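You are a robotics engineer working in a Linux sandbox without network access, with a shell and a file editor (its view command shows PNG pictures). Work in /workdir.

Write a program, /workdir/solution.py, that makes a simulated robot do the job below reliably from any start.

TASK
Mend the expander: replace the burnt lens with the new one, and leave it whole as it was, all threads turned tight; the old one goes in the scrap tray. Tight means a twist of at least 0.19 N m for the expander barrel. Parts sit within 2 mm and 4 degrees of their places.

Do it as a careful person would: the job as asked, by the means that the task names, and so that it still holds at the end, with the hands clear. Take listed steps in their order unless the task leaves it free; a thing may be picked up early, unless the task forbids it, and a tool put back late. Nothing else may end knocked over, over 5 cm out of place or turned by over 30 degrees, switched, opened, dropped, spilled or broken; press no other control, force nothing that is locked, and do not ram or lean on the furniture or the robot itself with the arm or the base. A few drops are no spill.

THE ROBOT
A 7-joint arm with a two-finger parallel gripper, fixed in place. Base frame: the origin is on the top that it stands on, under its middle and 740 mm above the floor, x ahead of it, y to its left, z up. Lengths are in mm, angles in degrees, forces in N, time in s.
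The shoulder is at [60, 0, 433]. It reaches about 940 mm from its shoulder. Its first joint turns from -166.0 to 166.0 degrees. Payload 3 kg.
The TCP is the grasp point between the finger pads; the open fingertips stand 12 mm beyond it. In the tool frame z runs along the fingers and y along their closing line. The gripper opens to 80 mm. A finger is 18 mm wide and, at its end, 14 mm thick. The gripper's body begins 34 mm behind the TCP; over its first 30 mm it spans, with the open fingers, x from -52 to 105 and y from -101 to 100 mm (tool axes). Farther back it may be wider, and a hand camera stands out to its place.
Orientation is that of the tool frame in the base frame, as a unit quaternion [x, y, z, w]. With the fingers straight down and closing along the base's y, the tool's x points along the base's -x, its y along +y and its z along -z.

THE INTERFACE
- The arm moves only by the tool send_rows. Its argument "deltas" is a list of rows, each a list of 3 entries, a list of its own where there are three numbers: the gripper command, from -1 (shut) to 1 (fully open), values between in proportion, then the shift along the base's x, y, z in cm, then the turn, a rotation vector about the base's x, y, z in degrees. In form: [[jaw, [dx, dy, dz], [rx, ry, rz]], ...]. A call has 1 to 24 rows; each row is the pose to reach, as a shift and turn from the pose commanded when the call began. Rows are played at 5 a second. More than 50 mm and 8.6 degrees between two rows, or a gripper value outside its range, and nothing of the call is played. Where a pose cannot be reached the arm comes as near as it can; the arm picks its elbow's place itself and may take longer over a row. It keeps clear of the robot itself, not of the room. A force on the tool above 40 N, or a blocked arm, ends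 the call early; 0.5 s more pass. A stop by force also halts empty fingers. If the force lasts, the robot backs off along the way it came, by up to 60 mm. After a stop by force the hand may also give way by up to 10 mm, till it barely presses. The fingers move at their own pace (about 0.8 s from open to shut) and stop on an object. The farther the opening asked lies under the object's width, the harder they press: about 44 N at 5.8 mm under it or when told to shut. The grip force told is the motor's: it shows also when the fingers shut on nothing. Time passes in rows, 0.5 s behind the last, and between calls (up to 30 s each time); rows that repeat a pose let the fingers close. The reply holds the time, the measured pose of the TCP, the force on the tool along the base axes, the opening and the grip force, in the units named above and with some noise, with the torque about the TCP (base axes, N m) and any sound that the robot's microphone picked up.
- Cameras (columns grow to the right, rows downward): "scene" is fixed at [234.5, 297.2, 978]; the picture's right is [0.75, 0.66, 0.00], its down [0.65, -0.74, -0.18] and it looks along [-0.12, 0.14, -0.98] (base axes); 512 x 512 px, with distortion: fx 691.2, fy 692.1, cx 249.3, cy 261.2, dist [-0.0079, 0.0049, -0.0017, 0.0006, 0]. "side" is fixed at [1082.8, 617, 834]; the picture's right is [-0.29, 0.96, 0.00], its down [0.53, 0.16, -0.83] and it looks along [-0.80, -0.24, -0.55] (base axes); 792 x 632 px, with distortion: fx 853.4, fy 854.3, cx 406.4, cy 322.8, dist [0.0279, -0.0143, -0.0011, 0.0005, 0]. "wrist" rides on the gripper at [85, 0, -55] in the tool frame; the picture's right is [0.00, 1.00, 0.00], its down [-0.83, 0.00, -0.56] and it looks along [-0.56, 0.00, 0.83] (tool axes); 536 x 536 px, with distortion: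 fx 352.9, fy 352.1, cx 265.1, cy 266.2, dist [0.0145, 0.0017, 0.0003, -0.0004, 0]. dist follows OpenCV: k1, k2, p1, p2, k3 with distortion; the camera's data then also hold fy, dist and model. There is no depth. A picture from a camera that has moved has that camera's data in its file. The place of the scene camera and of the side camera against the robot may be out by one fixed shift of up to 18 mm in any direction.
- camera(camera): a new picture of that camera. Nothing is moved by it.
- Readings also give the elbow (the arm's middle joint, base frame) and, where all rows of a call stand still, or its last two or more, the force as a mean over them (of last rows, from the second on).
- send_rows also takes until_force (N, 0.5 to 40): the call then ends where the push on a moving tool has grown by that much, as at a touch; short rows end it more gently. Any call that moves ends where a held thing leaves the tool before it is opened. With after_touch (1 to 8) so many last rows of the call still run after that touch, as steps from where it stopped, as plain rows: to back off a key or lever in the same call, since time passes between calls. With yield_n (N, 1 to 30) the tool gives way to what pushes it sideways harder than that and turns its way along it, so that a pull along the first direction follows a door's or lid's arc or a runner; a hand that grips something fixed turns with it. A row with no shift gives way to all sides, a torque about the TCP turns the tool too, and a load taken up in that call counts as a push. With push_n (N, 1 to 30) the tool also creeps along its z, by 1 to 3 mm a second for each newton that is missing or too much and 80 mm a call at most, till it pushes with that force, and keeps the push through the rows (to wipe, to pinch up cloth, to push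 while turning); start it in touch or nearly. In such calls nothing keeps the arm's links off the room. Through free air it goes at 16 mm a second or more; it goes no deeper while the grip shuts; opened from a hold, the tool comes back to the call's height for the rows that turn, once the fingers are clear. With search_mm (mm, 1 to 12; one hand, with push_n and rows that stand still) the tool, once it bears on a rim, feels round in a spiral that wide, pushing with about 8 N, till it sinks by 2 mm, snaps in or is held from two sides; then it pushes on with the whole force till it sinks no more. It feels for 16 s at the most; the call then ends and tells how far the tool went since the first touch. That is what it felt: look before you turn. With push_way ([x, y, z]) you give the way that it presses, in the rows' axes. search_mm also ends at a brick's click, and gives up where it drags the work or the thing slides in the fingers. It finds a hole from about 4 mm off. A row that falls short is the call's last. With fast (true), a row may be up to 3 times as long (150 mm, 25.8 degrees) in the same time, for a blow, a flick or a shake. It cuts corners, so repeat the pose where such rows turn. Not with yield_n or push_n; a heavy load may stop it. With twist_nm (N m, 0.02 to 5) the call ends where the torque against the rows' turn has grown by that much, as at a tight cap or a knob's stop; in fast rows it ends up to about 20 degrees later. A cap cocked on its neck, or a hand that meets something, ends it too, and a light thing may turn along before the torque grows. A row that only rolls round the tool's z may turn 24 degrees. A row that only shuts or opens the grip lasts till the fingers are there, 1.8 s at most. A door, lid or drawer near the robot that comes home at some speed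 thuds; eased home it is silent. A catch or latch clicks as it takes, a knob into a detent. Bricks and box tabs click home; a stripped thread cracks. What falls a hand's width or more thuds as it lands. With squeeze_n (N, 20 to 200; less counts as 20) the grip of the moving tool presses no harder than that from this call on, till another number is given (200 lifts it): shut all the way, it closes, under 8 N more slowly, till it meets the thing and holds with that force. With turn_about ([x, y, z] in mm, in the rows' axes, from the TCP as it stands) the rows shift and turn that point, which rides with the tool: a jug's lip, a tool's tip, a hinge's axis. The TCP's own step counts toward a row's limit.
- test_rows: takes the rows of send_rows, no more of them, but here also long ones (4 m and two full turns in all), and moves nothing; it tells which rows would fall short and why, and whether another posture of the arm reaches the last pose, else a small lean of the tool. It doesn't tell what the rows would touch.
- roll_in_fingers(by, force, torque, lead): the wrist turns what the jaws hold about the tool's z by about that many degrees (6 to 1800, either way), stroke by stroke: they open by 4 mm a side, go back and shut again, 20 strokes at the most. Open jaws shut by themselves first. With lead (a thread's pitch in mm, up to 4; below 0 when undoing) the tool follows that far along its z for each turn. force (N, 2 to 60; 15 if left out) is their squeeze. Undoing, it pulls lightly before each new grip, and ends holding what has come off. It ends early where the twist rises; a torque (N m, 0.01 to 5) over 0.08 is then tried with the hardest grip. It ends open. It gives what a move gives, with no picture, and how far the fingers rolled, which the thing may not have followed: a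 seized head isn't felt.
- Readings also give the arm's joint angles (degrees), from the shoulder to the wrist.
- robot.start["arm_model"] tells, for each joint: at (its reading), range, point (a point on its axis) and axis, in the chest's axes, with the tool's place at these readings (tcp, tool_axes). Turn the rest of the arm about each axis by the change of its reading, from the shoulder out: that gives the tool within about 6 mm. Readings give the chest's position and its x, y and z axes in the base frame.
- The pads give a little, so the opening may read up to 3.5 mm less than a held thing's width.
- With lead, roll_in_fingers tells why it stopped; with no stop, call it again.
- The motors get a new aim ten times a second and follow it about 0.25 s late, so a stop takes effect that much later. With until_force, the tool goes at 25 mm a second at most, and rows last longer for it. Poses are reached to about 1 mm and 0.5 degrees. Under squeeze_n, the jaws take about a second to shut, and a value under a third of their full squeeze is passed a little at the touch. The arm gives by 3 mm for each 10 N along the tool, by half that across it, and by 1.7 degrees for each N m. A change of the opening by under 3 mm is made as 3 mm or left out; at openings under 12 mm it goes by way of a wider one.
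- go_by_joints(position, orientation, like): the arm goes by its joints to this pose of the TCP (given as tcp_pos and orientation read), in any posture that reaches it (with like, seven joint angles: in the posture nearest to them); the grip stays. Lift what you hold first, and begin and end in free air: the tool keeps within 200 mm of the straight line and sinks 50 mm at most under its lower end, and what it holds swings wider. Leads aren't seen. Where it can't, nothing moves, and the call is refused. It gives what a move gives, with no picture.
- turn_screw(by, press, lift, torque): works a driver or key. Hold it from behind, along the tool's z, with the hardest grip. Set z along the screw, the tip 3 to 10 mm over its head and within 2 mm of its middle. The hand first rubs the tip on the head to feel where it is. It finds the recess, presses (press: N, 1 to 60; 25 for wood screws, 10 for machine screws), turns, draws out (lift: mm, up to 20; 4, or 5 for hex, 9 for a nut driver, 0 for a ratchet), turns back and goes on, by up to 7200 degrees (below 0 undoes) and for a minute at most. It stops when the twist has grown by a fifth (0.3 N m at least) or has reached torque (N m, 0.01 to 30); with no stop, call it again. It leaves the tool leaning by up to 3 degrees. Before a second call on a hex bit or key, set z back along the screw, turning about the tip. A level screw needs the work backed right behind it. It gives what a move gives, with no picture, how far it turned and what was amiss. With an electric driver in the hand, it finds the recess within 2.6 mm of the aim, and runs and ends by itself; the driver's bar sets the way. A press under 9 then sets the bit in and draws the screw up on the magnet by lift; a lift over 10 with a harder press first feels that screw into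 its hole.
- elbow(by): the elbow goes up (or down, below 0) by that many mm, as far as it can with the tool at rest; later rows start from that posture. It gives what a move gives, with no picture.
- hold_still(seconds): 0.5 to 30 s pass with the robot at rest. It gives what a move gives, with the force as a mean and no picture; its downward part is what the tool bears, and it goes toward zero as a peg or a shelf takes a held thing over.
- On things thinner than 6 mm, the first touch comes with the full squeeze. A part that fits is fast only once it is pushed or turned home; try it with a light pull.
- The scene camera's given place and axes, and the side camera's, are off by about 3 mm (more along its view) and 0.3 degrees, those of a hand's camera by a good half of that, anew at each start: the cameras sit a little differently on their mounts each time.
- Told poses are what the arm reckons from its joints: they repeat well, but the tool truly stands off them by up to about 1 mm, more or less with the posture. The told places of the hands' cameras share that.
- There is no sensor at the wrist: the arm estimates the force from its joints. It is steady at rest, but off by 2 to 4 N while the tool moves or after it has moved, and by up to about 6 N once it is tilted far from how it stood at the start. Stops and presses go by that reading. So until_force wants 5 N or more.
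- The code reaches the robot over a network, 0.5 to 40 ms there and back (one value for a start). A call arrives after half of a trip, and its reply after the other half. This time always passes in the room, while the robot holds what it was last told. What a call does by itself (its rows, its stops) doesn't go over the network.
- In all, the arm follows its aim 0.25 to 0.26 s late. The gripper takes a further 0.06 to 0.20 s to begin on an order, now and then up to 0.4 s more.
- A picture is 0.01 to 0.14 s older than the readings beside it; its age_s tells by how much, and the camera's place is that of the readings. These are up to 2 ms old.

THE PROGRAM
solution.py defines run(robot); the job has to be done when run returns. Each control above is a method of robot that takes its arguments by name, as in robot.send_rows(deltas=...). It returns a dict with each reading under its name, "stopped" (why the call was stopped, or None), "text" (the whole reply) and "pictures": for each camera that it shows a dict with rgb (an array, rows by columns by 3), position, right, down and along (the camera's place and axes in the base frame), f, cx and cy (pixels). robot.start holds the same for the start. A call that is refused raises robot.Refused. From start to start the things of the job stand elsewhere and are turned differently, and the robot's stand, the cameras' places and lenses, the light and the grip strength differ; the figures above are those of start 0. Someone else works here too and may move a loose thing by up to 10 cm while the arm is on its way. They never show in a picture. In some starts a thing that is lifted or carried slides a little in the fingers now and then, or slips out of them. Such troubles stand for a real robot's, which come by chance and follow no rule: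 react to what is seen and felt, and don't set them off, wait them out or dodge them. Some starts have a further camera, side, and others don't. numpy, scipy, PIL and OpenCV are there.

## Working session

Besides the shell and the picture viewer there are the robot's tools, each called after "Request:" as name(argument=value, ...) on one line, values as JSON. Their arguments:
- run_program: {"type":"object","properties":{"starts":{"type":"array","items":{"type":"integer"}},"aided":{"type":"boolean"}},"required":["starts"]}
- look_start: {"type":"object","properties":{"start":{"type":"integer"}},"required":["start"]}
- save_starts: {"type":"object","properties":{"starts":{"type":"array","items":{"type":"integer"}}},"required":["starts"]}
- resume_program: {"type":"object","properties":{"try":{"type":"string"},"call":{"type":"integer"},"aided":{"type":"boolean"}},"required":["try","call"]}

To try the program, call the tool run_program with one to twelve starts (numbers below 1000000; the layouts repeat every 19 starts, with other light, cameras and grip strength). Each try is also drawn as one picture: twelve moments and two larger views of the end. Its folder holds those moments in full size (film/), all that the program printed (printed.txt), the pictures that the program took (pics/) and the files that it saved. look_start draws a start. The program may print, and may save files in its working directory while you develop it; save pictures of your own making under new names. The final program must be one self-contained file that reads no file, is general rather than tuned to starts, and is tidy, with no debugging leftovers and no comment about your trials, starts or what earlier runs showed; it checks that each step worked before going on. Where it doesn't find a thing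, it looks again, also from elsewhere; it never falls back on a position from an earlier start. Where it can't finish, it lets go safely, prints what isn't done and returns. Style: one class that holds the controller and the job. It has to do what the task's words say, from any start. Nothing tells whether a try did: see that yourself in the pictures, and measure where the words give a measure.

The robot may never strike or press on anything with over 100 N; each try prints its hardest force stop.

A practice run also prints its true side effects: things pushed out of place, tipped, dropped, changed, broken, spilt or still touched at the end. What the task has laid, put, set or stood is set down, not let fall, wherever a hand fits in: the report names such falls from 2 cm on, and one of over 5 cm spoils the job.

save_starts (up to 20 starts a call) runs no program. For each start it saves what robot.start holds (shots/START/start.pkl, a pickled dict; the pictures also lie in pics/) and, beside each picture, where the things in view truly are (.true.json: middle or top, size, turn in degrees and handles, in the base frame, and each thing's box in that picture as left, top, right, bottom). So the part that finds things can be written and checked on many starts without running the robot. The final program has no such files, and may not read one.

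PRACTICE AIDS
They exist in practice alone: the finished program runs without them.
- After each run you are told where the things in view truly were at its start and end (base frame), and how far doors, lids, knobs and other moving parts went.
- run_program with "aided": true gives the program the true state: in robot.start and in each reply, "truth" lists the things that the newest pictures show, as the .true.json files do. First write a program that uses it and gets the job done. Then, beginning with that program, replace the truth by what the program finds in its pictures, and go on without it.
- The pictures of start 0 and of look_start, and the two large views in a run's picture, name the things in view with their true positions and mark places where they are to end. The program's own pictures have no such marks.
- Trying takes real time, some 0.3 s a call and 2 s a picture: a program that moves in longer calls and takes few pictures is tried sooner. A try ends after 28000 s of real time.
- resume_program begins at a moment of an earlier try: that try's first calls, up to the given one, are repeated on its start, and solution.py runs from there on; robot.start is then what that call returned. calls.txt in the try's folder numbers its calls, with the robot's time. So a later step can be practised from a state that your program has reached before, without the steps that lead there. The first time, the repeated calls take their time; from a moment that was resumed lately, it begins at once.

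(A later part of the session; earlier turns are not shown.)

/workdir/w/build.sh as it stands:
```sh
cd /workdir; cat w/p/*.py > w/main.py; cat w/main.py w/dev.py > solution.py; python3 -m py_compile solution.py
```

```bash
cd /workdir; cat w/p/6*.py w/p/7*.py; echo ------; cat w/dev.py
```

```text
    # ---- keeping track of things ----

    def seat(self, load):
        unwound = PITCH * np.clip(THREAD_TURN - self.wound, 0, THREAD_TURN) / 360 if load == BARREL else 0
        return np.r_[self.axis, PARTS[load[0]]["seat"] + unwound]

    def in_tray(self, place):
        return self.apart(place, self.tray) < 50

    def grounded(self, place):
        """That place on the table, or on the tray's floor."""
        return np.r_[place[:2], TRAY_FLOOR * self.in_tray(place)]

    def missing(self):
        return set(PARTS).difference(self.stacked, self.held or (), *self.places)

    def unclaimed(self, load, place):
        """Whether something seen at that place can be the load rather than another known thing."""
        others = [self.axis] + [stand for other, stand in self.places.items() if other != load]
        return all(self.apart(place, other) > 35 for other in others) and self.read(self.table_map, place) > -25

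    def look(self):
        """Take a picture from the wrist and note where it shows the loose things now."""
        view = self.tinted(self.robot.camera(camera="wrist")["pictures"]["wrist"])
        self.seen, self.moved = set(), False
        tray = self.spot_tray(view)
        if tray is not None and self.apart(tray, self.tray) < 150:
            self.moved, self.tray = self.apart(tray, self.tray) > 12, tray
        for load, known in self.places.items():
            found = [place for _, place in self.spot([view], load, known[2])
                     if self.apart(place, known) < 125 and self.unclaimed(load, place)]
            if found:
                self.places[load] = self.grounded(min(found, key=lambda place: self.apart(place, known)))
                self.seen.add(load)
                self.moved |= self.apart(self.places[load], known) > 12
        return view

    def sweep(self):
        """Yield a growing list of views from high up, spreading out from where the scene camera looks."""
        scene = self.robot.start["pictures"]["scene"]
        aim = np.array(scene["position"]) - np.array(scene["along"]) * scene["position"][2] / scene["along"][2]
        pictures = []
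        if self.tcp[2] < CLEAR_HEIGHT - 20:
            self.rise(TRAVEL_HEIGHT)
            self.overlook(self.polar(self.tcp)[1])
        for turns in ((-22, 0, 22), (33, -33), (-11, 11)):
            for turn in turns:
                with suppress(self.robot.Refused):
                    self.overlook(np.clip(self.polar(aim)[1] + turn, -150, 150))
                pictures.append(self.robot.camera(camera="wrist")["pictures"]["wrist"])
            if self.table_colour is None:
                middles = [picture["rgb"][40:330, 140:400] for picture in pictures]
                self.table_colour = np.median(middles, (0, 1, 2)).astype(np.float32)
            yield [self.tinted(picture) for picture in pictures]

    def look_round(self, place):
        """Views of a place, with room for a barrel on it, from as far round as the hand can turn."""
        (low, high), top = self.stroke(place), place + UP * self.height(BARREL)
        middle, views = (low + high) / 2, []
        self.hover(BARREL, place, middle)
        for yaw, height in ((middle, 75), (low, LOOK_HEIGHT), (middle, LOOK_HEIGHT), (high, LOOK_HEIGHT)):
            self.move(top + UP * height, yaw)
            views.append(self.look())
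        return views

    def survey(self):
        """Find the expander, the new lens, the tray and the bare table, and how the camera sits on its mount."""
        for views in self.sweep():
            barrels, lenses = self.spot(views, BARREL, PARTS["barrel"]["seat"], 0.42), self.spot(views, NEW, 0)
            trays = [tray for tray in map(self.spot_tray, views) if tray is not None]
            if barrels and lenses and trays:
                self.axis, self.places[NEW], self.tray = barrels[0][1][:2], lenses[0][1], trays[-1]
                self.map_table(views)
                seat = self.seat(BARREL)
                place, share, mount = self.fit(self.look_round(seat), BARREL, seat, mount_play=3)
                self.log("calibrated", place[:2], share, mount)
                if share > 0.55:
                    self.axis, self.mount = place[:2], mount
                    return
        raise RuntimeError("the expander, the new lens and the tray were not all found")

    def map_table(self, views):
        """Chart the table; the things that are tracked by name count as bare table."""
        bare, floor = np.any([self.plain_ground(view) for view in views], 0)
        ground = np.dstack([self.cells, np.zeros(bare.shape)])
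        tracked = [(*self.axis, 0, 0, 0, 95, 100), (*self.places[NEW][:2], 0, 0, 0, 45, 100),
                   (*self.tray, 55, 55, 15, 100)]
        bare |= self.clearance(ground, tracked) < 0
        labels = cv2.connectedComponents(bare.astype(np.uint8))[1]
        bare = labels == labels.flat[self.apart(self.cells, self.axis).argmin()]
        self.table_map = self.depth(bare)
        self.air_map = self.depth(bare | floor | (self.clearance(ground, ROBOT_BLOCKS) < 30))

    def identify(self, views, askew=False):
        """Enter the missing parts that the views show standing on the table, alone or in piles, askew or not."""
        finds = [(votes, load, place) for load in LOADS if set(load) <= self.missing()
                 for votes, place in self.spot(views, load, 0, 0.3 if askew and len(load) > 1 else 0.55)]
        for _, load, place in sorted(finds, key=lambda find: -find[0]):
            if set(load) <= self.missing() and self.unclaimed(load, place):
                self.places[load] = self.grounded(place)
                self.log("identified", load, place)

    def search(self):
        """Look for the missing parts from high up; at the last, a pile that leans will do."""
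        for views in self.sweep():
            self.identify(views)
            if not self.missing():
                return
        self.identify(views, askew=True)

    def present(self, view, part):
        """Whether the view shows the part's colour in the expander, at about its height."""
        return self.slide(view, part, self.seat((part,)), 10) is not None

    def seated(self, view, part):
        """Whether the view shows the part square in its seat with nothing on top of it."""
        if part == "barrel":
            return self.present(view, part)
        place, share, _ = self.fit([view], (part,), self.seat((part,)))
        self.log("seated", part, place[:2] - self.axis, share)
        return share > 0.55 and self.apart(place, self.axis) < 3

    def take_stock(self):
        """After a mishap: free the hand, see what is in the expander, search for the rest and square the piles."""
        if not self.held:
            self.release()
        self.rise(TRAVEL_HEIGHT)
        self.identify([self.look()])
        if self.held:
            self.park()
        views, loose = self.look_round(self.seat(BARREL)), sum(self.places, ())
        order = (NEW if BURNT in self.places or NEW[0] in self.stacked else BURNT) + PILE + BARREL
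        self.stacked = order = tuple(takewhile(lambda part: part not in loose, order))
        while self.stacked and not any(self.present(view, self.stacked[-1]) for view in views):
            self.stacked = self.stacked[:-1]
        askew = self.stacked and not any(self.seated(view, self.stacked[-1]) for view in views)
        for view in views:
            self.identify([view])
        if self.missing() and not askew:
            self.search()
        self.log("stock", self.stacked, self.places)
        if askew:
            self.square(order[1:4] or order)
            raise InterruptedError("the parts in the expander lay askew")
        if self.missing() & set(WHOLE):
            raise InterruptedError("not found standing upright: " + ", ".join(sorted(self.missing())))
        for load in self.places:
            if len(load) > 1:
                self.square(load)

    # ---- handling ----

    def grip(self, load):
        """Shut the fingers. Returns whether they have the load between them."""
        self.set_jaws(0, squeeze_n=SQUEEZE)
        return -4 < self.now["width"] - 2 * PARTS[load[0]]["radius"] < 1.5

    def release(self):
        self.held = None
        if self.jaw == -1:
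            self.set_jaws(np.clip(self.now["width"] + 12, 50, 80))

    def take(self, load, hang):
        self.held, self.hang = load, hang
        self.places.pop(load, None)
        self.stacked = tuple(part for part in self.stacked if part not in load)

    def check_hold(self):
        """See which parts of the load are still in the fingers, and how far they have slid."""
        view, load = self.look(), self.held
        for lost, part in enumerate(load):
            hang = self.hang + UP * (PARTS[part]["seat"] - PARTS[load[0]]["seat"])
            slide = self.slide(view, part, self.tcp + self.turned(hang, self.yaw),
                               hang[2] + PARTS[part]["height"] + FINGERTIP)
            self.log("hold", part, slide, hang)
            if slide is not None:
                self.held, self.hang = load[lost:], hang - UP * slide * (slide > 1.5)
                if lost:
                    raise InterruptedError(f"the {load[0]} has slipped out of the fingers")
                return

    def pick(self, load):
        """Look at a load from above and from close by, and take hold of it."""
        aside = self.aside(load)
        self.set_jaws(self.opening(load))
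        for _ in range(4):
            place = self.places.get(load, self.seat(load))
            yaw = self.station(load, place, aside)
            self.look()
            if self.moved:
                continue
            if load in self.places and load not in self.seen:
                break
            place = self.places.get(load, place)
            self.move(place + UP * (self.height(load) + LOOK_HEIGHT), yaw, until_force=10)
            found, share, _ = self.fit([self.look()], load, place)
            self.log("inspect", load[0], place, found - place, share)
            if share < 0.45 or self.moved:
                continue
            place = found if load in self.places else place
            grip = place + self.turned(np.array([aside, 0, PARTS[load[0]]["grip"]]), yaw)
            if self.move(grip + 5 * UP, yaw, step=5, until_force=8) or self.move(grip, yaw, step=2, until_force=8):
                continue
            if self.grip(load):
                self.yaws[load] = yaw
                self.take(load, self.turned(place - self.tcp, -yaw) * [1, 0, 1])
                return
            self.set_jaws(self.opening(load))
        self.places.pop(load, None)
        raise InterruptedError(f"the {load[0]} could not be taken where it was")

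    def square(self, load):
        """Pinch a load at each joint from two sides, so that parts that lie askew drop into one another."""
        place, aside, lowest = self.places.get(load, self.seat(load)), self.aside(load), PARTS[load[0]]
        for _ in range(2):
            self.set_jaws(self.opening(load) + 10)
            yaw = self.station(load, place, aside)
            for part in load:
                height = max(lowest["grip"], PARTS[part]["seat"] - lowest["seat"] + FINGERTIP + 1)
                if not self.move(place + self.turned(np.array([aside, 0, height]), yaw), yaw, step=5, until_force=8):
                    self.grip(load)
                    self.set_jaws(self.opening(load) + 10)
            self.yaws[load] = yaw + 90

    def carry(self, target):
        """Take the held load above the place that target() gives. Returns that place and the yaw."""
        for _ in range(4):
            place = target()
            yaw = self.yaws[self.held] = self.station(self.held, place, -self.hang[0])
            self.check_hold()
            if not self.moved:
                break
        return place, yaw

    def gap(self, place):
        """How far the held load's foot is above that place."""
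        return self.tcp[2] + self.hang[2] - place[2]

    def lower(self, place, yaw):
        """Bring the held load's foot down on that place, or till it meets something."""
        self.touch(place - self.turned(self.hang, yaw), yaw)
        if self.gap(place) > 1.5:
            self.check_hold()
        self.log("lowered", self.held[0], place, self.gap(place))

    def set_down(self, target):
        """Stand the held load at the place that target() gives, and see that it stands."""
        load = self.held
        for _ in range(3):
            place, yaw = self.carry(target)
            place = self.grounded(self.tray if self.in_tray(place) else place)
            self.lower(place, yaw)
            if self.gap(place) < 8:
                break
            self.table_map[self.apart(self.cells, place) < 30] = 0
        self.release()
        self.places[load] = place
        self.rise(TRAVEL_HEIGHT)
        self.look()
        if load not in self.seen:
            del self.places[load]
            raise InterruptedError(f"the {load[0]} does not stand where it was put")

    def park(self):
        self.set_down(lambda: self.parking(self.held))

    def insert(self):
        """Set the held load into the expander, working it past the rims that stop it short."""
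        load = self.held
        seat, yaw = self.carry(lambda: self.seat(load))
        over_ring = [self.seat(PILE) + UP * (self.height(PILE) - SPIGOT)] if load == BARREL else []
        for place in over_ring + [seat]:
            self.lower(place, yaw)
            if self.gap(place) > 1.5:
                self.send(count=8, push_n=10)
                self.log("pressed", self.gap(place))
            if self.gap(place) > 2.5:
                self.send(count=4, push_n=10, search_mm=3)
                self.log("searched", self.gap(place))
            if self.gap(place) > 2.5:
                raise InterruptedError(f"the {load[0]} did not go in")
        self.release()
        self.stacked += load
        self.move(seat + UP * (self.height(load) + LOOK_HEIGHT), yaw)
        if not self.seated(self.look(), load[-1]):
            raise InterruptedError(f"the {load[-1]} does not sit in its place")

    # ---- the barrel's thread ----

    def straddle(self):
        """Bring the open fingers down round the barrel. Returns the yaws between which they can turn it."""
        low, high = self.stroke(self.seat(BARREL))
        self.set_jaws(self.opening(BARREL))
        self.hover(BARREL, self.seat(BARREL), (low + high) / 2)
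        if self.move(self.seat(BARREL) + UP * PARTS["barrel"]["grip"], self.yaw, step=5, until_force=8):
            raise InterruptedError("the hand met something over the barrel")
        return low, high

    def turn_barrel(self, first, last, **options):
        """Grip the barrel anew at the first yaw and turn it to the last. Returns whether that ended early."""
        self.release()
        self.roll(first)
        self.move(self.seat(BARREL) + UP * PARTS["barrel"]["grip"], first)
        if not self.grip(BARREL):
            raise InterruptedError("the barrel could not be gripped")
        if self.wound == 0:
            self.send(-1.5 * UP)
        self.stroke_start = self.tcp, self.yaw
        stopped = self.roll(last, **options)
        self.wound -= self.wrap(self.yaw - self.stroke_start[1])
        return stopped

    def unscrew(self):
        """Undo the barrel to the last part of its thread. The hand, shut on it, goes round the true axis."""
        low, high = self.straddle()
        centres = []
        for _ in range(60):
            if self.wound <= high - low:
                return
            if not self.turn_barrel(low, high):
                start, yaw = self.stroke_start
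                spin = np.exp(1j * np.radians(self.yaw - yaw))
                centres.append((complex(*self.tcp[:2]) - spin * complex(*start[:2])) / (1 - spin))
                centre = np.mean(centres[len(centres) // 2:])
                self.axis = np.array([centre.real, centre.imag])
        raise RuntimeError("the barrel does not turn")

    def take_off(self):
        """From a fresh posture, go on undoing the barrel in short strokes till it follows a light pull."""
        self.release()
        low, high = self.straddle()
        last = (low + high) / 2
        first = max(low, last - 60)
        for _ in range(30):
            if self.wound <= 0:
                # at the very start of its thread the barrel comes free only after it has gone in a little
                self.wound = 0
                self.turn_barrel(first + 20, first)
            self.turn_barrel(first, last)
            start = self.tcp
            if self.wound <= 0 and not self.send(7 * UP, count=5, until_force=9) and self.tcp[2] > start[2] + 4:
                self.log("pull", self.wound, self.tcp[2] - start[2], self.axis)
                self.wound = 0
                self.take(BARREL, UP * (self.seat(BARREL)[2] - start[2]))
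                return
        raise RuntimeError("the barrel did not come off")

    def wrench(self, first):
        """Turn the barrel slowly to its stop, lean on it and let go. Returns whether it stood a firm twist."""
        self.turn_barrel(first, first - 45, step=4, twist_nm=FIRM_TWIST)
        start = self.yaw
        self.roll(start - 6, step=1.5)
        self.wound += self.wrap(start - self.yaw)
        loaded = self.now["wrist_torque"][2]
        self.release()
        self.log("twist", self.wound, loaded, self.now["wrist_torque"][2])
        return self.wound > THREAD_TURN + 3 and loaded - self.now["wrist_torque"][2] > 0.8 * FIRM_TWIST

    def tighten(self):
        """Screw the barrel on, quickly at first, till it has gone all the way and stands a firm twist."""
        low, high = self.straddle()
        for _ in range(60):
            left = THREAD_TURN - 30 - self.wound
            if left < 10:
                break
            self.turn_barrel(high, max(low, high - left), step=15, twist_nm=FIRM_TWIST)
        self.tight = left < 10 and any(self.wrench(high - 4 * (attempt % 4)) for attempt in range(12))
        if not self.tight:
            self.unscrew()
            self.take_off()
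            raise InterruptedError("the barrel did not go home")
        self.rise(TRAVEL_HEIGHT)
        if not self.seated(self.look(), "barrel"):
            raise InterruptedError("the barrel does not sit in its place")
        self.overlook(self.polar(self.axis)[1])
        self.look()

    # ---- the job ----

    def scrapped(self):
        return BURNT in self.places and self.in_tray(self.places[BURNT])

    def step(self):
        """Do the next thing that the job needs. Returns False when there is none."""
        opening = self.stacked[:1] == BURNT
        if opening and self.stacked[-1:] == BARREL:
            self.unscrew()
            self.take_off()
            self.park()
        elif opening and self.stacked[1:]:
            self.pick(self.stacked[1:])
            self.park()
        elif opening or BURNT in self.places and not self.scrapped():
            self.pick(BURNT)
            self.set_down(lambda: self.grounded(self.tray))
        elif self.stacked != WHOLE:
            self.pick(next(load for load in self.places if load[0] == WHOLE[len(self.stacked)]))
            self.insert()
        elif not self.tight:
            self.tighten()
        else:
            return False
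        return True

    def mend(self):
        """Work through the job, taking stock after each mishap, unless the same one keeps coming back."""
        prepare, mishaps = self.survey, []
        while True:
            try:
                prepare()
                prepare = self.take_stock
                while self.step():
                    pass
                return
            except InterruptedError as mishap:
                mishaps.append(str(mishap))
                if mishaps.count(str(mishap)) > 3:
                    raise
                print(f"Taking stock: {mishap}.")
                self.log("MISHAP", mishap)

    def withdraw(self):
        """Set down what is held, at a free spot or else straight below, and lift the open hand clear."""
        for move in (lambda: self.held and self.park(),
                     lambda: self.held and self.touch(np.r_[self.tcp[:2], -self.hang[2]], self.yaw),
                     self.release, lambda: self.rise(TRAVEL_HEIGHT + 30)):
            try:
                move()
            except Exception as error:
                print(f"While withdrawing: {error}.")

    def run(self):
        try:
            self.move(np.r_[self.tcp[:2], CLEAR_HEIGHT], self.yaw)
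            self.mend()
        except Exception as error:
            print(f"Stopped: {error}.")
            self.log(traceback.format_exc())
            self.withdraw()
        goals = {"the burnt lens is not in the scrap tray": self.scrapped(),
                 "the new lens is not fitted": self.stacked[:1] == NEW,
                 "the expander is not whole": self.stacked[1:] == WHOLE[1:],
                 "the barrel has not been tightened": self.tight}
        undone = [goal for goal, reached in goals.items() if not reached]
        print("Not done: " + "; ".join(undone) + "." if undone else "The expander is mended.")


def run(robot):
    ExpanderRepair(robot).run()
------


# ---- dev ----
import pickle, time, traceback
np.set_printoptions(precision=2, suppress=True, linewidth=220)
class Proxy:
    def __init__(s, robot):
        s.r = robot; s.start = robot.start; s.Refused = robot.Refused; s.n = 0; s.t0 = time.time(); s.pics = []; s.f = open('trace.txt', 'w'); s.truth = {}; s.path = []; s.last = robot.start
        for t in robot.start.get('truth', []) or []: s.truth[t['name']] = t
    def __getattr__(s, name):
        def call(**kw):
            s.n += 1
            try: rep = getattr(s.r, name)(**kw)
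            except s.Refused as e:
                print(s.n, name, 'REFUSED', e, file=s.f); raise
            opt = {k: v for k, v in kw.items() if k not in ('deltas', 'position', 'orientation', 'like')}
            if 'deltas' in kw: opt['rows'] = (len(kw['deltas']), round(kw['deltas'][-1][0], 2), np.round(np.array(kw['deltas'][-1][1]) * 10, 1).tolist(), np.round(kw['deltas'][-1][2], 1).tolist())
            if name == 'camera':
                s.pics.append((s.n, rep, s.last))
                ch = []
                for t in rep.get('truth', []) or []:
                    o = s.truth.get(t['name']); s.truth[t['name']] = t
                    if 'centre' in t and (o is None or o['centre'] != t['centre'] or o['tilt'] != t['tilt']): ch.append((t['name'], t['centre'], t['tilt']))
                print(s.n, 'camera', ch, file=s.f)
            elif 'tcp_pos' in rep:
                m = Rotation.from_quat(rep['orientation']).as_matrix()
                extra = [l for l in rep['text'].split('\n') if not l.startswith('stop') and l.split(':')[0] not in ('mean force', 'time_s', 'tcp_pos', 'orientation', 'contact_force', 'wrist_torque', 'width', 'finger_force', 'joint angles', 'elbow', "joints allow a turn about the tool's z of", 'taken', 'chest position', 'chest axes')]
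                line = f"{s.n} {name[:4]} {opt} R{time.time()-s.t0:.0f} t{rep['time_s']} p{rep['tcp_pos']} yaw {np.degrees(np.arctan2(m[0,1],-m[1,1])):.1f} tilt {np.degrees(np.arccos(min(1,-m[2,2]))):.1f} F{rep['contact_force']} T{rep['wrist_torque']} w{rep['width']} {rep['finger_force']} q{[int(v) for v in rep['joint angles']]} {rep['stopped'] or ''} {extra or ''}"
                print(line, file=s.f)
                if any('first touch' not in l for l in extra) or (rep['stopped'] and 'asked' not in rep['stopped']): print('  !', s.n, name[:4], round(rep['tcp_pos'][2]), (rep['stopped'] or '').replace('stopped in ', '')[:45], str(extra)[-70:])
                s.path.append((s.n, name, s.last['joint angles'], rep['joint angles'], rep['width'])); s.last = rep
            else: print(s.n, name, opt, rep['text'], file=s.f)
            s.f.flush()
            return rep
        return call
_run = run
def _log(self, *a):
    a = [round(float(v), 2) if isinstance(v, (float, np.floating)) else v for v in a]
    print('  #', *a, file=self.robot.f)
    if a[0] == 'MISHAP': pickle.dump({k: v for k, v in self.__dict__.items() if k not in ('robot', 'now', 'cells')}, open('state%d.pkl' % self.robot.n, 'wb'))
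ExpanderRepair.log = _log
def run(robot):
    p = Proxy(robot)
    try: _run(p)
    except Exception: print(traceback.format_exc()[-300:]); print(traceback.format_exc(), file=p.f); p.camera(camera='wrist'); p.hold_still(seconds=2); p.camera(camera='wrist')
    finally:
        p.f.close(); pickle.dump(dict(pics=[(n, {k: v for k, v in r.items() if k != 'pictures'}, {c: {k: v for k, v in q.items() if k != 'rgb'} for c, q in r['pictures'].items()}, l) for n, r, l in p.pics], path=p.path, truth=p.truth), open('log.pkl', 'wb'))
```

```bash
cd /workdir; cat > w/final.sh <<'E'
cd /workdir; cat w/p/*.py | grep -v '^ *self\.log(' > solution.py; python3 -m py_compile solution.py; cp solution.py w/final.py
E
sh w/final.sh; grep -n "log\b\|log(\|traceback\|pickle\|open(" solution.py; wc solution.py; python3 -m pyflakes solution.py 2>&1 | head; awk 'length>120' solution.py | wc -l; tail -25 solution.py
```

```text
130:        maps = {"black": np.log(1.2 / (light + 0.02)) / 1.5}
257:        light = cv2.GaussianBlur(np.log(view["light"] + 0.05), (0, 0), 1)
  951  5723 49232 solution.py
python3.13: No module named pyflakes
0
        for move in (lambda: self.held and self.park(),
                     lambda: self.held and self.touch(np.r_[self.tcp[:2], -self.hang[2]], self.yaw),
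                     self.release, lambda: self.rise(TRAVEL_HEIGHT + 30)):
            try:
                move()
            except Exception as error:
                print(f"While withdrawing: {error}.")

    def run(self):
        try:
            self.move(np.r_[self.tcp[:2], CLEAR_HEIGHT], self.yaw)
            self.mend()
        except Exception as error:
            print(f"Stopped: {error}.")
            self.withdraw()
        goals = {"the burnt lens is not in the scrap tray": self.scrapped(),
                 "the new lens is not fitted": self.stacked[:1] == NEW,
                 "the expander is not whole": self.stacked[1:] == WHOLE[1:],
                 "the barrel has not been tightened": self.tight}
        undone = [goal for goal, reached in goals.items() if not reached]
        print("Not done: " + "; ".join(undone) + "." if undone else "The expander is mended.")


def run(robot):
    ExpanderRepair(robot).run()
```

Request:
run_program(starts=[134,135,136,137,138,139,140,141,142,143,144,145])

```text
start 134: the program ran to its end; ended at 397 s after 248 calls; force stops 0; side effects: none; picture: runs/053_start134/film.png
truly, at the start (base frame, mm): new lens middle [30.0, -475.0, 9.0], turned 64.0 degrees; output lens middle [97.0, -280.0, 83.0], turned -90.0 degrees; pressure ring middle [97.0, -280.0, 95.0], turned -90.0 degrees; expander barrel middle [97.0, -280.0, 69.0], turned -90.0 degrees; exp scrap top [163.0, -451.0, 4.0], turned -103.0 degrees; scrap tray middle [163.0, -451.0, 13.0], turned -103.0 degrees; guard roof middle [62.0, -670.0, 16.0], turned -90.0 degrees; slotted post middle [207.0, -635.0, 55.0], turned -92.0 degrees
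truly, at the end (base frame, mm): new lens middle [97.0, -281.0, 46.0], turned 70.0 degrees; output lens middle [97.0, -280.0, 83.0], turned -106.0 degrees; pressure ring middle [97.0, -280.0, 95.0], turned -106.0 degrees; expander barrel middle [97.0, -280.0, 69.0], turned -82.0 degrees; burnt lens middle [162.0, -451.0, 13.0], turned -137.0 degrees; exp scrap top [163.0, -451.0, 4.0], turned -103.0 degrees; scrap tray middle [163.0, -451.0, 13.0], turned -103.0 degrees; slotted post middle [207.0, -635.0, 55.0], turned -92.0 degrees
The expander is mended.

start 135: the program ran to its end; ended at 413 s after 258 calls; force stops 0; side effects: none; picture: runs/053_start135/film.png
truly, at the start (base frame, mm): new lens middle [262.0, -25.0, 9.0], turned 94.0 degrees; output lens middle [280.0, 47.0, 83.0], turned 0.0 degrees; pressure ring middle [280.0, 47.0, 95.0], turned 0.0 degrees; expander barrel middle [280.0, 47.0, 69.0], turned 0.0 degrees; exp scrap top [495.0, 92.0, 4.0], turned -2.0 degrees; slotted post middle [635.0, 157.0, 55.0], turned -2.0 degrees; scrap tray middle [495.0, 92.0, 13.0], turned -2.0 degrees; beam dump middle [725.0, 157.0, 18.0], turned 0.0 degrees; expander leaflet middle [165.0, 327.0, 133.0], turned -12.0 degrees; guard roof middle [670.0, 12.0, 16.0], turned 0.0 degrees
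truly, at the end (base frame, mm): new lens middle [279.0, 47.0, 46.0], turned 90.0 degrees; output lens middle [279.0, 47.0, 83.0], turned 77.0 degrees; pressure ring middle [279.0, 47.0, 95.0], turned 77.0 degrees; expander barrel middle [280.0, 47.0, 69.0], turned 7.0 degrees; burnt lens middle [494.0, 93.0, 13.0], turned 123.0 degrees; exp scrap top [495.0, 92.0, 4.0], turned -2.0 degrees; scrap tray middle [495.0, 92.0, 13.0], turned -2.0 degrees; slotted post middle [635.0, 157.0, 55.0], turned -2.0 degrees
The expander is mended.

start 136: the program ran to its end; ended at 512 s after 321 calls; force stops 0; side effects: none; picture: runs/053_start136/film.png
truly, at the start (base frame, mm): new lens middle [297.0, -6.0, 9.0], turned 123.0 degrees; output lens middle [280.0, 147.0, 83.0], turned 0.0 degrees; pressure ring middle [280.0, 147.0, 95.0], turned 0.0 degrees; expander barrel middle [280.0, 147.0, 69.0], turned 0.0 degrees; exp scrap top [411.0, 175.0, 4.0], turned -78.0 degrees; slotted post middle [635.0, 257.0, 55.0], turned -2.0 degrees; scrap tray middle [411.0, 175.0, 13.0], turned -78.0 degrees; guard roof middle [670.0, 112.0, 16.0], turned 0.0 degrees; beam dump middle [725.0, 257.0, 18.0], turned 0.0 degrees; expander leaflet middle [303.0, 429.0, 133.0], turned 12.0 degrees
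truly, at the end (base frame, mm): new lens middle [280.0, 147.0, 46.0], turned 123.0 degrees; output lens middle [280.0, 147.0, 83.0], turned -33.0 degrees; pressure ring middle [280.0, 148.0, 95.0], turned -34.0 degrees; expander barrel middle [280.0, 147.0, 69.0], turned -49.0 degrees; burnt lens middle [412.0, 174.0, 13.0], turned -70.0 degrees; exp scrap top [411.0, 175.0, 4.0], turned -78.0 degrees; expander leaflet middle [303.0, 429.0, 133.0], turned 12.0 degrees; scrap tray middle [411.0, 175.0, 13.0], turned -78.0 degrees; slotted post middle [635.0, 257.0, 55.0], turned -2.0 degrees
Taking stock: the burnt lens has slipped out of the fingers.
The expander is mended.

start 137: the program ran to its end; ended at 407 s after 257 calls; force stops 0; side effects: none; picture: runs/053_start137/film.png
truly, at the start (base frame, mm): new lens middle [180.0, -280.0, 9.0], turned 153.0 degrees; output lens middle [97.0, -280.0, 83.0], turned -90.0 degrees; pressure ring middle [97.0, -280.0, 95.0], turned -90.0 degrees; expander barrel middle [97.0, -280.0, 69.0], turned -90.0 degrees; exp scrap top [175.0, -489.0, 4.0], turned -88.0 degrees; guard roof middle [62.0, -670.0, 16.0], turned -90.0 degrees; scrap tray middle [175.0, -489.0, 13.0], turned -88.0 degrees; knurled nut middle [-38.0, -817.0, 15.0], turned -90.0 degrees; slotted post middle [207.0, -635.0, 55.0], turned -92.0 degrees
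truly, at the end (base frame, mm): new lens middle [97.0, -280.0, 46.0], turned 156.0 degrees; output lens middle [97.0, -279.0, 83.0], turned -91.0 degrees; pressure ring middle [97.0, -279.0, 95.0], turned -91.0 degrees; expander barrel middle [97.0, -280.0, 69.0], turned -105.0 degrees; burnt lens middle [173.0, -490.0, 13.0], turned -150.0 degrees; exp scrap top [175.0, -489.0, 4.0], turned -88.0 degrees; scrap tray middle [175.0, -489.0, 13.0], turned -88.0 degrees; expander leaflet middle [364.0, -250.0, 133.0], turned -95.0 degrees; slotted post middle [207.0, -635.0, 55.0], turned -92.0 degrees
The expander is mended.

start 138: the program ran to its end; ended at 494 s after 326 calls; force stops 0; side effects: none; picture: runs/053_start138/film.png
truly, at the start (base frame, mm): new lens middle [64.0, 331.0, 9.0], turned -2.0 degrees; output lens middle [129.0, 267.0, 83.0], turned 45.0 degrees; pressure ring middle [129.0, 267.0, 95.0], turned 45.0 degrees; expander barrel middle [129.0, 267.0, 69.0], turned 45.0 degrees; exp scrap top [282.0, 204.0, 4.0], turned -112.0 degrees; slotted post middle [303.0, 595.0, 55.0], turned 43.0 degrees; scrap tray middle [282.0, 204.0, 13.0], turned -112.0 degrees; guard roof middle [430.0, 518.0, 16.0], turned 45.0 degrees; beam dump middle [366.0, 659.0, 18.0], turned 45.0 degrees; expander leaflet middle [-78.0, 444.0, 133.0], turned 54.0 degrees
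truly, at the end (base frame, mm): new lens middle [130.0, 267.0, 46.0], turned 112.0 degrees; output lens middle [129.0, 267.0, 83.0], turned 9.0 degrees; pressure ring middle [129.0, 267.0, 95.0], turned 8.0 degrees; expander barrel middle [129.0, 267.0, 69.0], turned 31.0 degrees; burnt lens middle [283.0, 205.0, 13.0], turned 66.0 degrees; exp scrap top [282.0, 204.0, 4.0], turned -112.0 degrees; expander leaflet middle [-78.0, 444.0, 133.0], turned 54.0 degrees; slotted post middle [303.0, 595.0, 55.0], turned 43.0 degrees; scrap tray middle [282.0, 204.0, 13.0], turned -112.0 degrees
The expander is mended.

start 139: the program ran to its end; ended at 417 s after 258 calls; force stops 0; side effects: none; picture: runs/053_start139/film.png
truly, at the start (base frame, mm): new lens middle [4.0, -293.0, 9.0], turned 114.0 degrees; output lens middle [97.0, -280.0, 83.0], turned -90.0 degrees; pressure ring middle [97.0, -280.0, 95.0], turned -90.0 degrees; expander barrel middle [97.0, -280.0, 69.0], turned -90.0 degrees; exp scrap top [118.0, -437.0, 4.0], turned 117.0 degrees; scrap tray middle [118.0, -437.0, 13.0], turned 117.0 degrees
truly, at the end (base frame, mm): new lens middle [97.0, -280.0, 46.0], turned 113.0 degrees; output lens middle [97.0, -280.0, 83.0], turned -96.0 degrees; pressure ring middle [97.0, -280.0, 95.0], turned -96.0 degrees; expander barrel middle [97.0, -280.0, 69.0], turned -133.0 degrees; burnt lens middle [118.0, -438.0, 13.0], turned 143.0 degrees; exp scrap top [118.0, -437.0, 4.0], turned 117.0 degrees; scrap tray middle [118.0, -437.0, 13.0], turned 117.0 degrees; expander leaflet middle [384.0, -355.0, 133.0], turned -93.0 degrees; slotted post middle [207.0, -635.0, 55.0], turned -92.0 degrees
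The expander is mended.

start 140: the program ran to its end; ended at 449 s after 277 calls; force stops 0; side effects: none; picture: runs/053_start140/film.png
truly, at the start (base frame, mm): new lens middle [347.0, -17.0, 9.0], turned 150.0 degrees; output lens middle [280.0, 97.0, 83.0], turned 0.0 degrees; pressure ring middle [280.0, 97.0, 95.0], turned 0.0 degrees; expander barrel middle [280.0, 97.0, 69.0], turned 0.0 degrees; exp scrap top [419.0, 124.0, 4.0], turned 118.0 degrees; expander leaflet middle [304.0, 388.0, 133.0], turned 1.0 degrees
truly, at the end (base frame, mm): new lens middle [280.0, 97.0, 46.0], turned 150.0 degrees; output lens middle [280.0, 96.0, 83.0], turned 127.0 degrees; pressure ring middle [281.0, 96.0, 95.0], turned 126.0 degrees; expander barrel middle [280.0, 97.0, 69.0], turned -34.0 degrees; burnt lens middle [419.0, 124.0, 13.0], turned -39.0 degrees; exp scrap top [419.0, 124.0, 4.0], turned 118.0 degrees; scrap tray middle [419.0, 124.0, 13.0], turned 118.0 degrees; expander leaflet middle [304.0, 388.0, 133.0], turned 1.0 degrees; slotted post middle [635.0, 207.0, 55.0], turned -2.0 degrees
The expander is mended.

start 141: the program ran to its end; ended at 413 s after 259 calls; force stops 0; side effects: none; picture: runs/053_start141/film.png
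truly, at the start (base frame, mm): new lens middle [270.0, 280.0, 9.0], turned 39.0 degrees; output lens middle [94.0, 302.0, 83.0], turned 45.0 degrees; pressure ring middle [94.0, 302.0, 95.0], turned 45.0 degrees; expander barrel middle [94.0, 302.0, 69.0], turned 45.0 degrees; exp scrap top [240.0, 414.0, 4.0], turned 160.0 degrees; scrap tray middle [240.0, 414.0, 13.0], turned 160.0 degrees; slotted post middle [267.0, 631.0, 55.0], turned 43.0 degrees; guard roof middle [394.0, 553.0, 16.0], turned 45.0 degrees; expander leaflet middle [-78.0, 431.0, 133.0], turned 55.0 degrees; beam dump middle [331.0, 694.0, 18.0], turned 45.0 degrees
truly, at the end (base frame, mm): new lens middle [94.0, 302.0, 46.0], turned -166.0 degrees; output lens middle [93.0, 302.0, 83.0], turned 63.0 degrees; pressure ring middle [93.0, 302.0, 95.0], turned 64.0 degrees; expander barrel middle [94.0, 302.0, 69.0], turned 1.0 degrees; burnt lens middle [244.0, 411.0, 13.0], turned -28.0 degrees; exp scrap top [240.0, 414.0, 4.0], turned 160.0 degrees; expander leaflet middle [-78.0, 431.0, 133.0], turned 55.0 degrees; scrap tray middle [240.0, 414.0, 13.0], turned 160.0 degrees
The expander is mended.

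start 142: the program ran to its end; ended at 419 s after 260 calls; force stops 1, the hardest at 40 N; side effects: none; picture: runs/053_start142/film.png
truly, at the start (base frame, mm): new lens middle [261.0, 327.0, 9.0], turned 105.0 degrees; output lens middle [94.0, 302.0, 83.0], turned 45.0 degrees; pressure ring middle [94.0, 302.0, 95.0], turned 45.0 degrees; expander barrel middle [94.0, 302.0, 69.0], turned 45.0 degrees; exp scrap top [178.0, 454.0, 4.0], turned 27.0 degrees; expander leaflet middle [-140.0, 460.0, 133.0], turned 42.0 degrees
truly, at the end (base frame, mm): new lens middle [94.0, 302.0, 46.0], turned 180.0 degrees; output lens middle [95.0, 303.0, 83.0], turned 19.0 degrees; pressure ring middle [94.0, 302.0, 95.0], turned 19.0 degrees; expander barrel middle [94.0, 302.0, 69.0], turned 16.0 degrees; burnt lens middle [178.0, 455.0, 13.0], turned 37.0 degrees; exp scrap top [179.0, 454.0, 4.0], turned 27.0 degrees; expander leaflet middle [-140.0, 460.0, 133.0], turned 42.0 degrees; scrap tray middle [179.0, 454.0, 13.0], turned 27.0 degrees
The expander is mended.

start 143: the program ran to its end; ended at 408 s after 257 calls; force stops 0; side effects: none; picture: runs/053_start143/film.png
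truly, at the start (base frame, mm): new lens middle [378.0, -21.0, 9.0], turned 133.0 degrees; output lens middle [280.0, 47.0, 83.0], turned 0.0 degrees; pressure ring middle [280.0, 47.0, 95.0], turned 0.0 degrees; expander barrel middle [280.0, 47.0, 69.0], turned 0.0 degrees; exp scrap top [496.0, 13.0, 4.0], turned -84.0 degrees; scrap tray middle [496.0, 13.0, 13.0], turned -84.0 degrees
truly, at the end (base frame, mm): new lens middle [280.0, 47.0, 46.0], turned 138.0 degrees; output lens middle [280.0, 47.0, 83.0], turned -21.0 degrees; pressure ring middle [280.0, 47.0, 95.0], turned -21.0 degrees; expander barrel middle [280.0, 47.0, 69.0], turned -3.0 degrees; burnt lens middle [494.0, 13.0, 13.0], turned 135.0 degrees; exp scrap top [496.0, 13.0, 4.0], turned -84.0 degrees; scrap tray middle [496.0, 13.0, 13.0], turned -84.0 degrees; slotted post middle [635.0, 157.0, 55.0], turned -2.0 degrees; expander leaflet middle [258.0, 286.0, 133.0], turned -13.0 degrees
The expander is mended.

start 144: the program ran to its end; ended at 428 s after 267 calls; force stops 0; side effects: none; picture: runs/053_start144/film.png
truly, at the start (base frame, mm): new lens middle [168.0, -356.0, 9.0], turned -170.0 degrees; output lens middle [97.0, -280.0, 83.0], turned -90.0 degrees; pressure ring middle [97.0, -280.0, 95.0], turned -90.0 degrees; expander barrel middle [97.0, -280.0, 69.0], turned -90.0 degrees; exp scrap top [30.0, -448.0, 4.0], turned -21.0 degrees; scrap tray middle [30.0, -448.0, 13.0], turned -21.0 degrees
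truly, at the end (base frame, mm): new lens middle [97.0, -280.0, 46.0], turned 164.0 degrees; output lens middle [97.0, -280.0, 83.0], turned -35.0 degrees; pressure ring middle [97.0, -280.0, 95.0], turned -35.0 degrees; expander barrel middle [97.0, -280.0, 69.0], turned -104.0 degrees; burnt lens middle [31.0, -451.0, 13.0], turned -177.0 degrees; exp scrap top [30.0, -448.0, 4.0], turned -21.0 degrees; expander leaflet middle [337.0, -291.0, 133.0], turned -97.0 degrees; scrap tray middle [30.0, -448.0, 13.0], turned -21.0 degrees; slotted post middle [207.0, -635.0, 55.0], turned -92.0 degrees
The expander is mended.

start 145: the program ran to its end; ended at 391 s after 254 calls; force stops 0; side effects: none; picture: runs/053_start145/film.png
truly, at the start (base frame, mm): new lens middle [49.0, 349.0, 9.0], turned -9.0 degrees; output lens middle [153.0, 330.0, 83.0], turned 90.0 degrees; pressure ring middle [153.0, 330.0, 95.0], turned 90.0 degrees; expander barrel middle [153.0, 330.0, 69.0], turned 90.0 degrees; exp scrap top [129.0, 543.0, 4.0], turned 88.0 degrees; scrap tray middle [129.0, 543.0, 13.0], turned 88.0 degrees; slotted post middle [43.0, 685.0, 55.0], turned 88.0 degrees; guard roof middle [188.0, 720.0, 16.0], turned 90.0 degrees
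truly, at the end (base frame, mm): new lens middle [153.0, 330.0, 46.0], turned -9.0 degrees; output lens middle [153.0, 330.0, 83.0], turned 91.0 degrees; pressure ring middle [153.0, 330.0, 95.0], turned 91.0 degrees; expander barrel middle [153.0, 330.0, 69.0], turned -180.0 degrees; burnt lens middle [131.0, 544.0, 13.0], turned 118.0 degrees; exp scrap top [129.0, 543.0, 4.0], turned 88.0 degrees; scrap tray middle [129.0, 543.0, 13.0], turned 88.0 degrees; expander leaflet middle [-131.0, 447.0, 133.0], turned 99.0 degrees
The expander is mended.
```

```bash
cd /workdir; ls runs/053_start142; head -c 1500 runs/053_start142/calls.txt; echo; grep -n -i "stop\|force" runs/053_start142/calls.txt | head -20
```

```text
calls.txt
film
film.png
pics
printed.txt
solution.py
1 0.9 s send_rows
2 4.2 s go_by_joints
3 4.2 s camera
4 5.7 s go_by_joints
5 5.7 s camera
6 7.1 s go_by_joints
7 7.1 s camera
8 12.5 s go_by_joints
9 14.4 s go_by_joints
10 16.2 s go_by_joints
11 18.1 s go_by_joints
12 19.0 s send_rows
13 19.0 s camera
14 23.2 s send_rows
15 23.2 s camera
16 26.5 s send_rows
17 26.5 s camera
18 29.7 s send_rows
19 29.7 s camera
20 32.3 s send_rows
21 35.1 s go_by_joints
22 37.8 s send_rows
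23 39.4 s send_rows
24 40.1 s send_rows
25 42.0 s send_rows
26 44.4 s send_rows
27 46.5 s send_rows
28 48.9 s send_rows
29 49.6 s send_rows
30 51.2 s send_rows
31 53.6 s send_rows
32 55.6 s send_rows
33 58.1 s send_rows
34 58.9 s send_rows
35 60.9 s send_rows
36 63.2 s send_rows
37 65.2 s send_rows
38 67.5 s send_rows
39 68.2 s send_rows
40 69.8 s send_rows
41 72.1 s send_rows
42 73.7 s send_rows
43 76.0 s send_rows
44 76.8 s send_rows
45 78.4 s send_rows
46 80.7 s send_rows
47 82.2 s send_rows
48 84.5 s send_rows
49 85.3 s send_rows
50 86.9 s send_rows
51 89.3 s send_rows
52 90.4 s send_rows
53 92.7 s send_rows
54 93.4 s send_rows
55 95.3 s send_rows
56 97.7 s send_rows
57 99.2 s send_rows
58 101.5 s send_rows
59 102.3 s send_rows
60 103.9 s send_rows
61 106.2 s send_rows
62 108.2 s send_rows
63 109.1 s send_rows
64 110.2 s send_rows
65 113.7 s go_by_joints
66 116.2 s send_rows
67 117.5 s send_rows
68 118.3 s send_rows
69 120.1 s send_rows
70 121.4 s send_rows
71 123.0 s send_rows
72 124.1 s send_rows
73 124.8 s send_rows
74 126.1 s send_rows
75 127.2 s se
```

View /workdir/runs/053_start142/film.png

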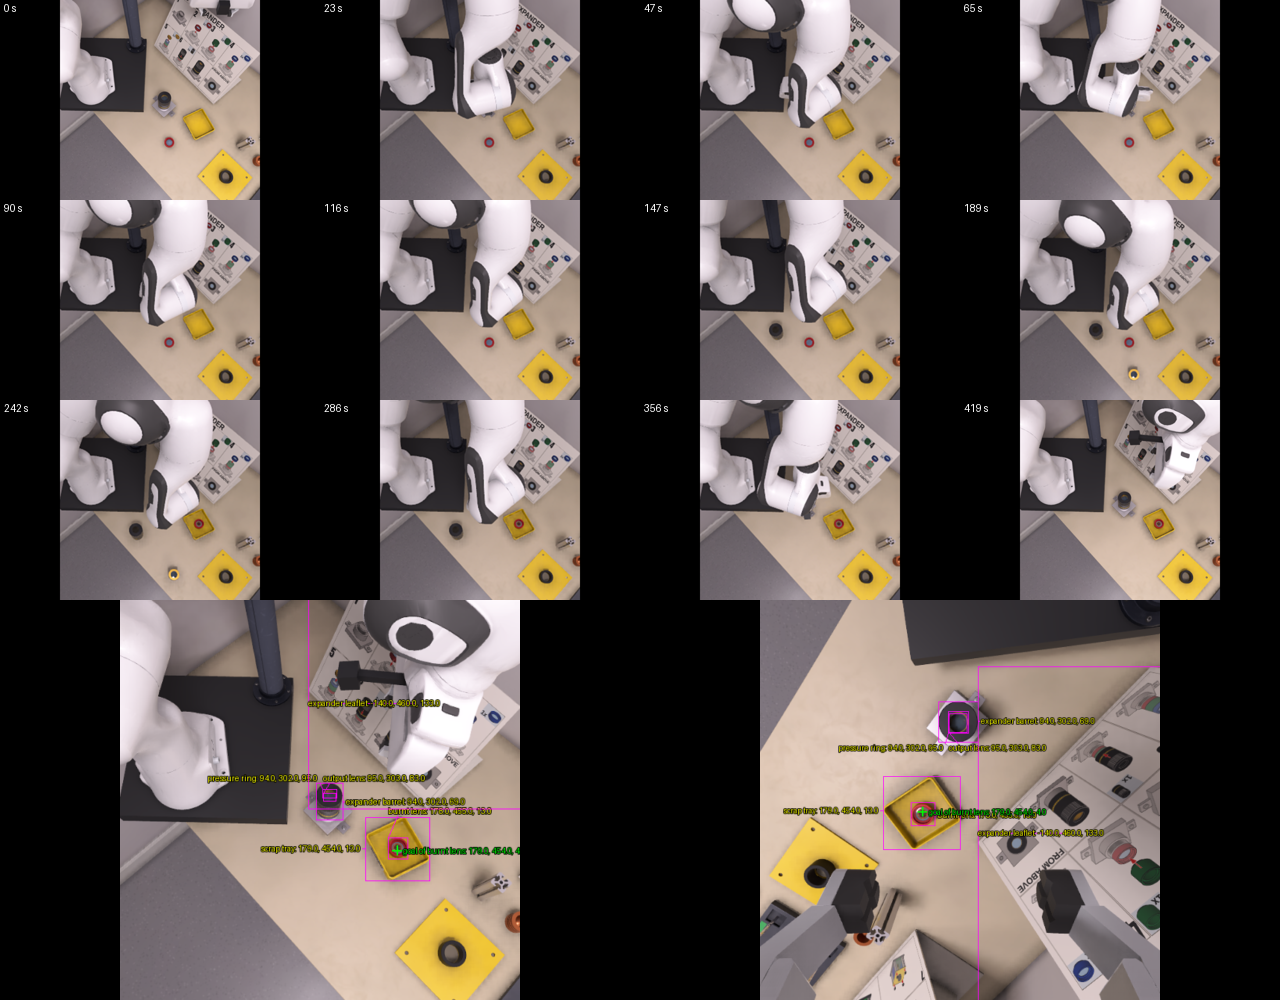

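```bash
cd /workdir; sh w/build.sh; cat w/tr.sh w/lg.sh
```

```text
# tr.sh RUN lo hi [width] : compact trace between call numbers
awk -v lo=$2 -v hi=$3 '/^[0-9]+ /{n=$1} n>=lo && n<=hi' /workdir/runs/$1/trace.txt | sed -E "s/send \{/{/; s/'rows': //; s/'until_force'/uf/; s/out of reach, approached as far as the arm can//; s/; the commanded pose.*//; s/the force on the tool changed by as much as was asked/FORCE/; s/ T\[[^]]*\]//; s/, \[-?0\.[0-9], -?0\.[0-9], -?0\.[0-9]\]\)/)/; s/, /,/g" | cut -c1-${4:-170}
# lg.sh RUN : log lines
awk '/^[0-9]+ /{n=$1} /^  #/ && !/centre|pull|stroke/{print n, $0}' /workdir/runs/$1/trace.txt | sed -E 's/ +/ /g; s/; the commanded.*//' | cut -c1-${2:-130}
```

Request:
run_program(starts=[142])

```text
start 142: the program ran to its end; ended at 427 s after 267 calls; force stops 0; side effects: none; picture: runs/054_start142/film.png
truly, at the start (base frame, mm): new lens middle [261.0, 327.0, 9.0], turned 105.0 degrees; output lens middle [94.0, 302.0, 83.0], turned 45.0 degrees; pressure ring middle [94.0, 302.0, 95.0], turned 45.0 degrees; expander barrel middle [94.0, 302.0, 69.0], turned 45.0 degrees; exp scrap top [178.0, 454.0, 4.0], turned 27.0 degrees; expander leaflet middle [-140.0, 460.0, 133.0], turned 42.0 degrees
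truly, at the end (base frame, mm): new lens middle [94.0, 303.0, 46.0], turned 180.0 degrees; output lens middle [94.0, 303.0, 83.0], turned 19.0 degrees; pressure ring middle [94.0, 302.0, 95.0], turned 18.0 degrees; expander barrel middle [94.0, 302.0, 69.0], turned 24.0 degrees; burnt lens middle [182.0, 452.0, 13.0], turned 38.0 degrees; exp scrap top [179.0, 454.0, 4.0], turned 27.0 degrees; expander leaflet middle [-140.0, 460.0, 133.0], turned 42.0 degrees; scrap tray middle [179.0, 454.0, 13.0], turned 27.0 degrees
The expander is mended.
```

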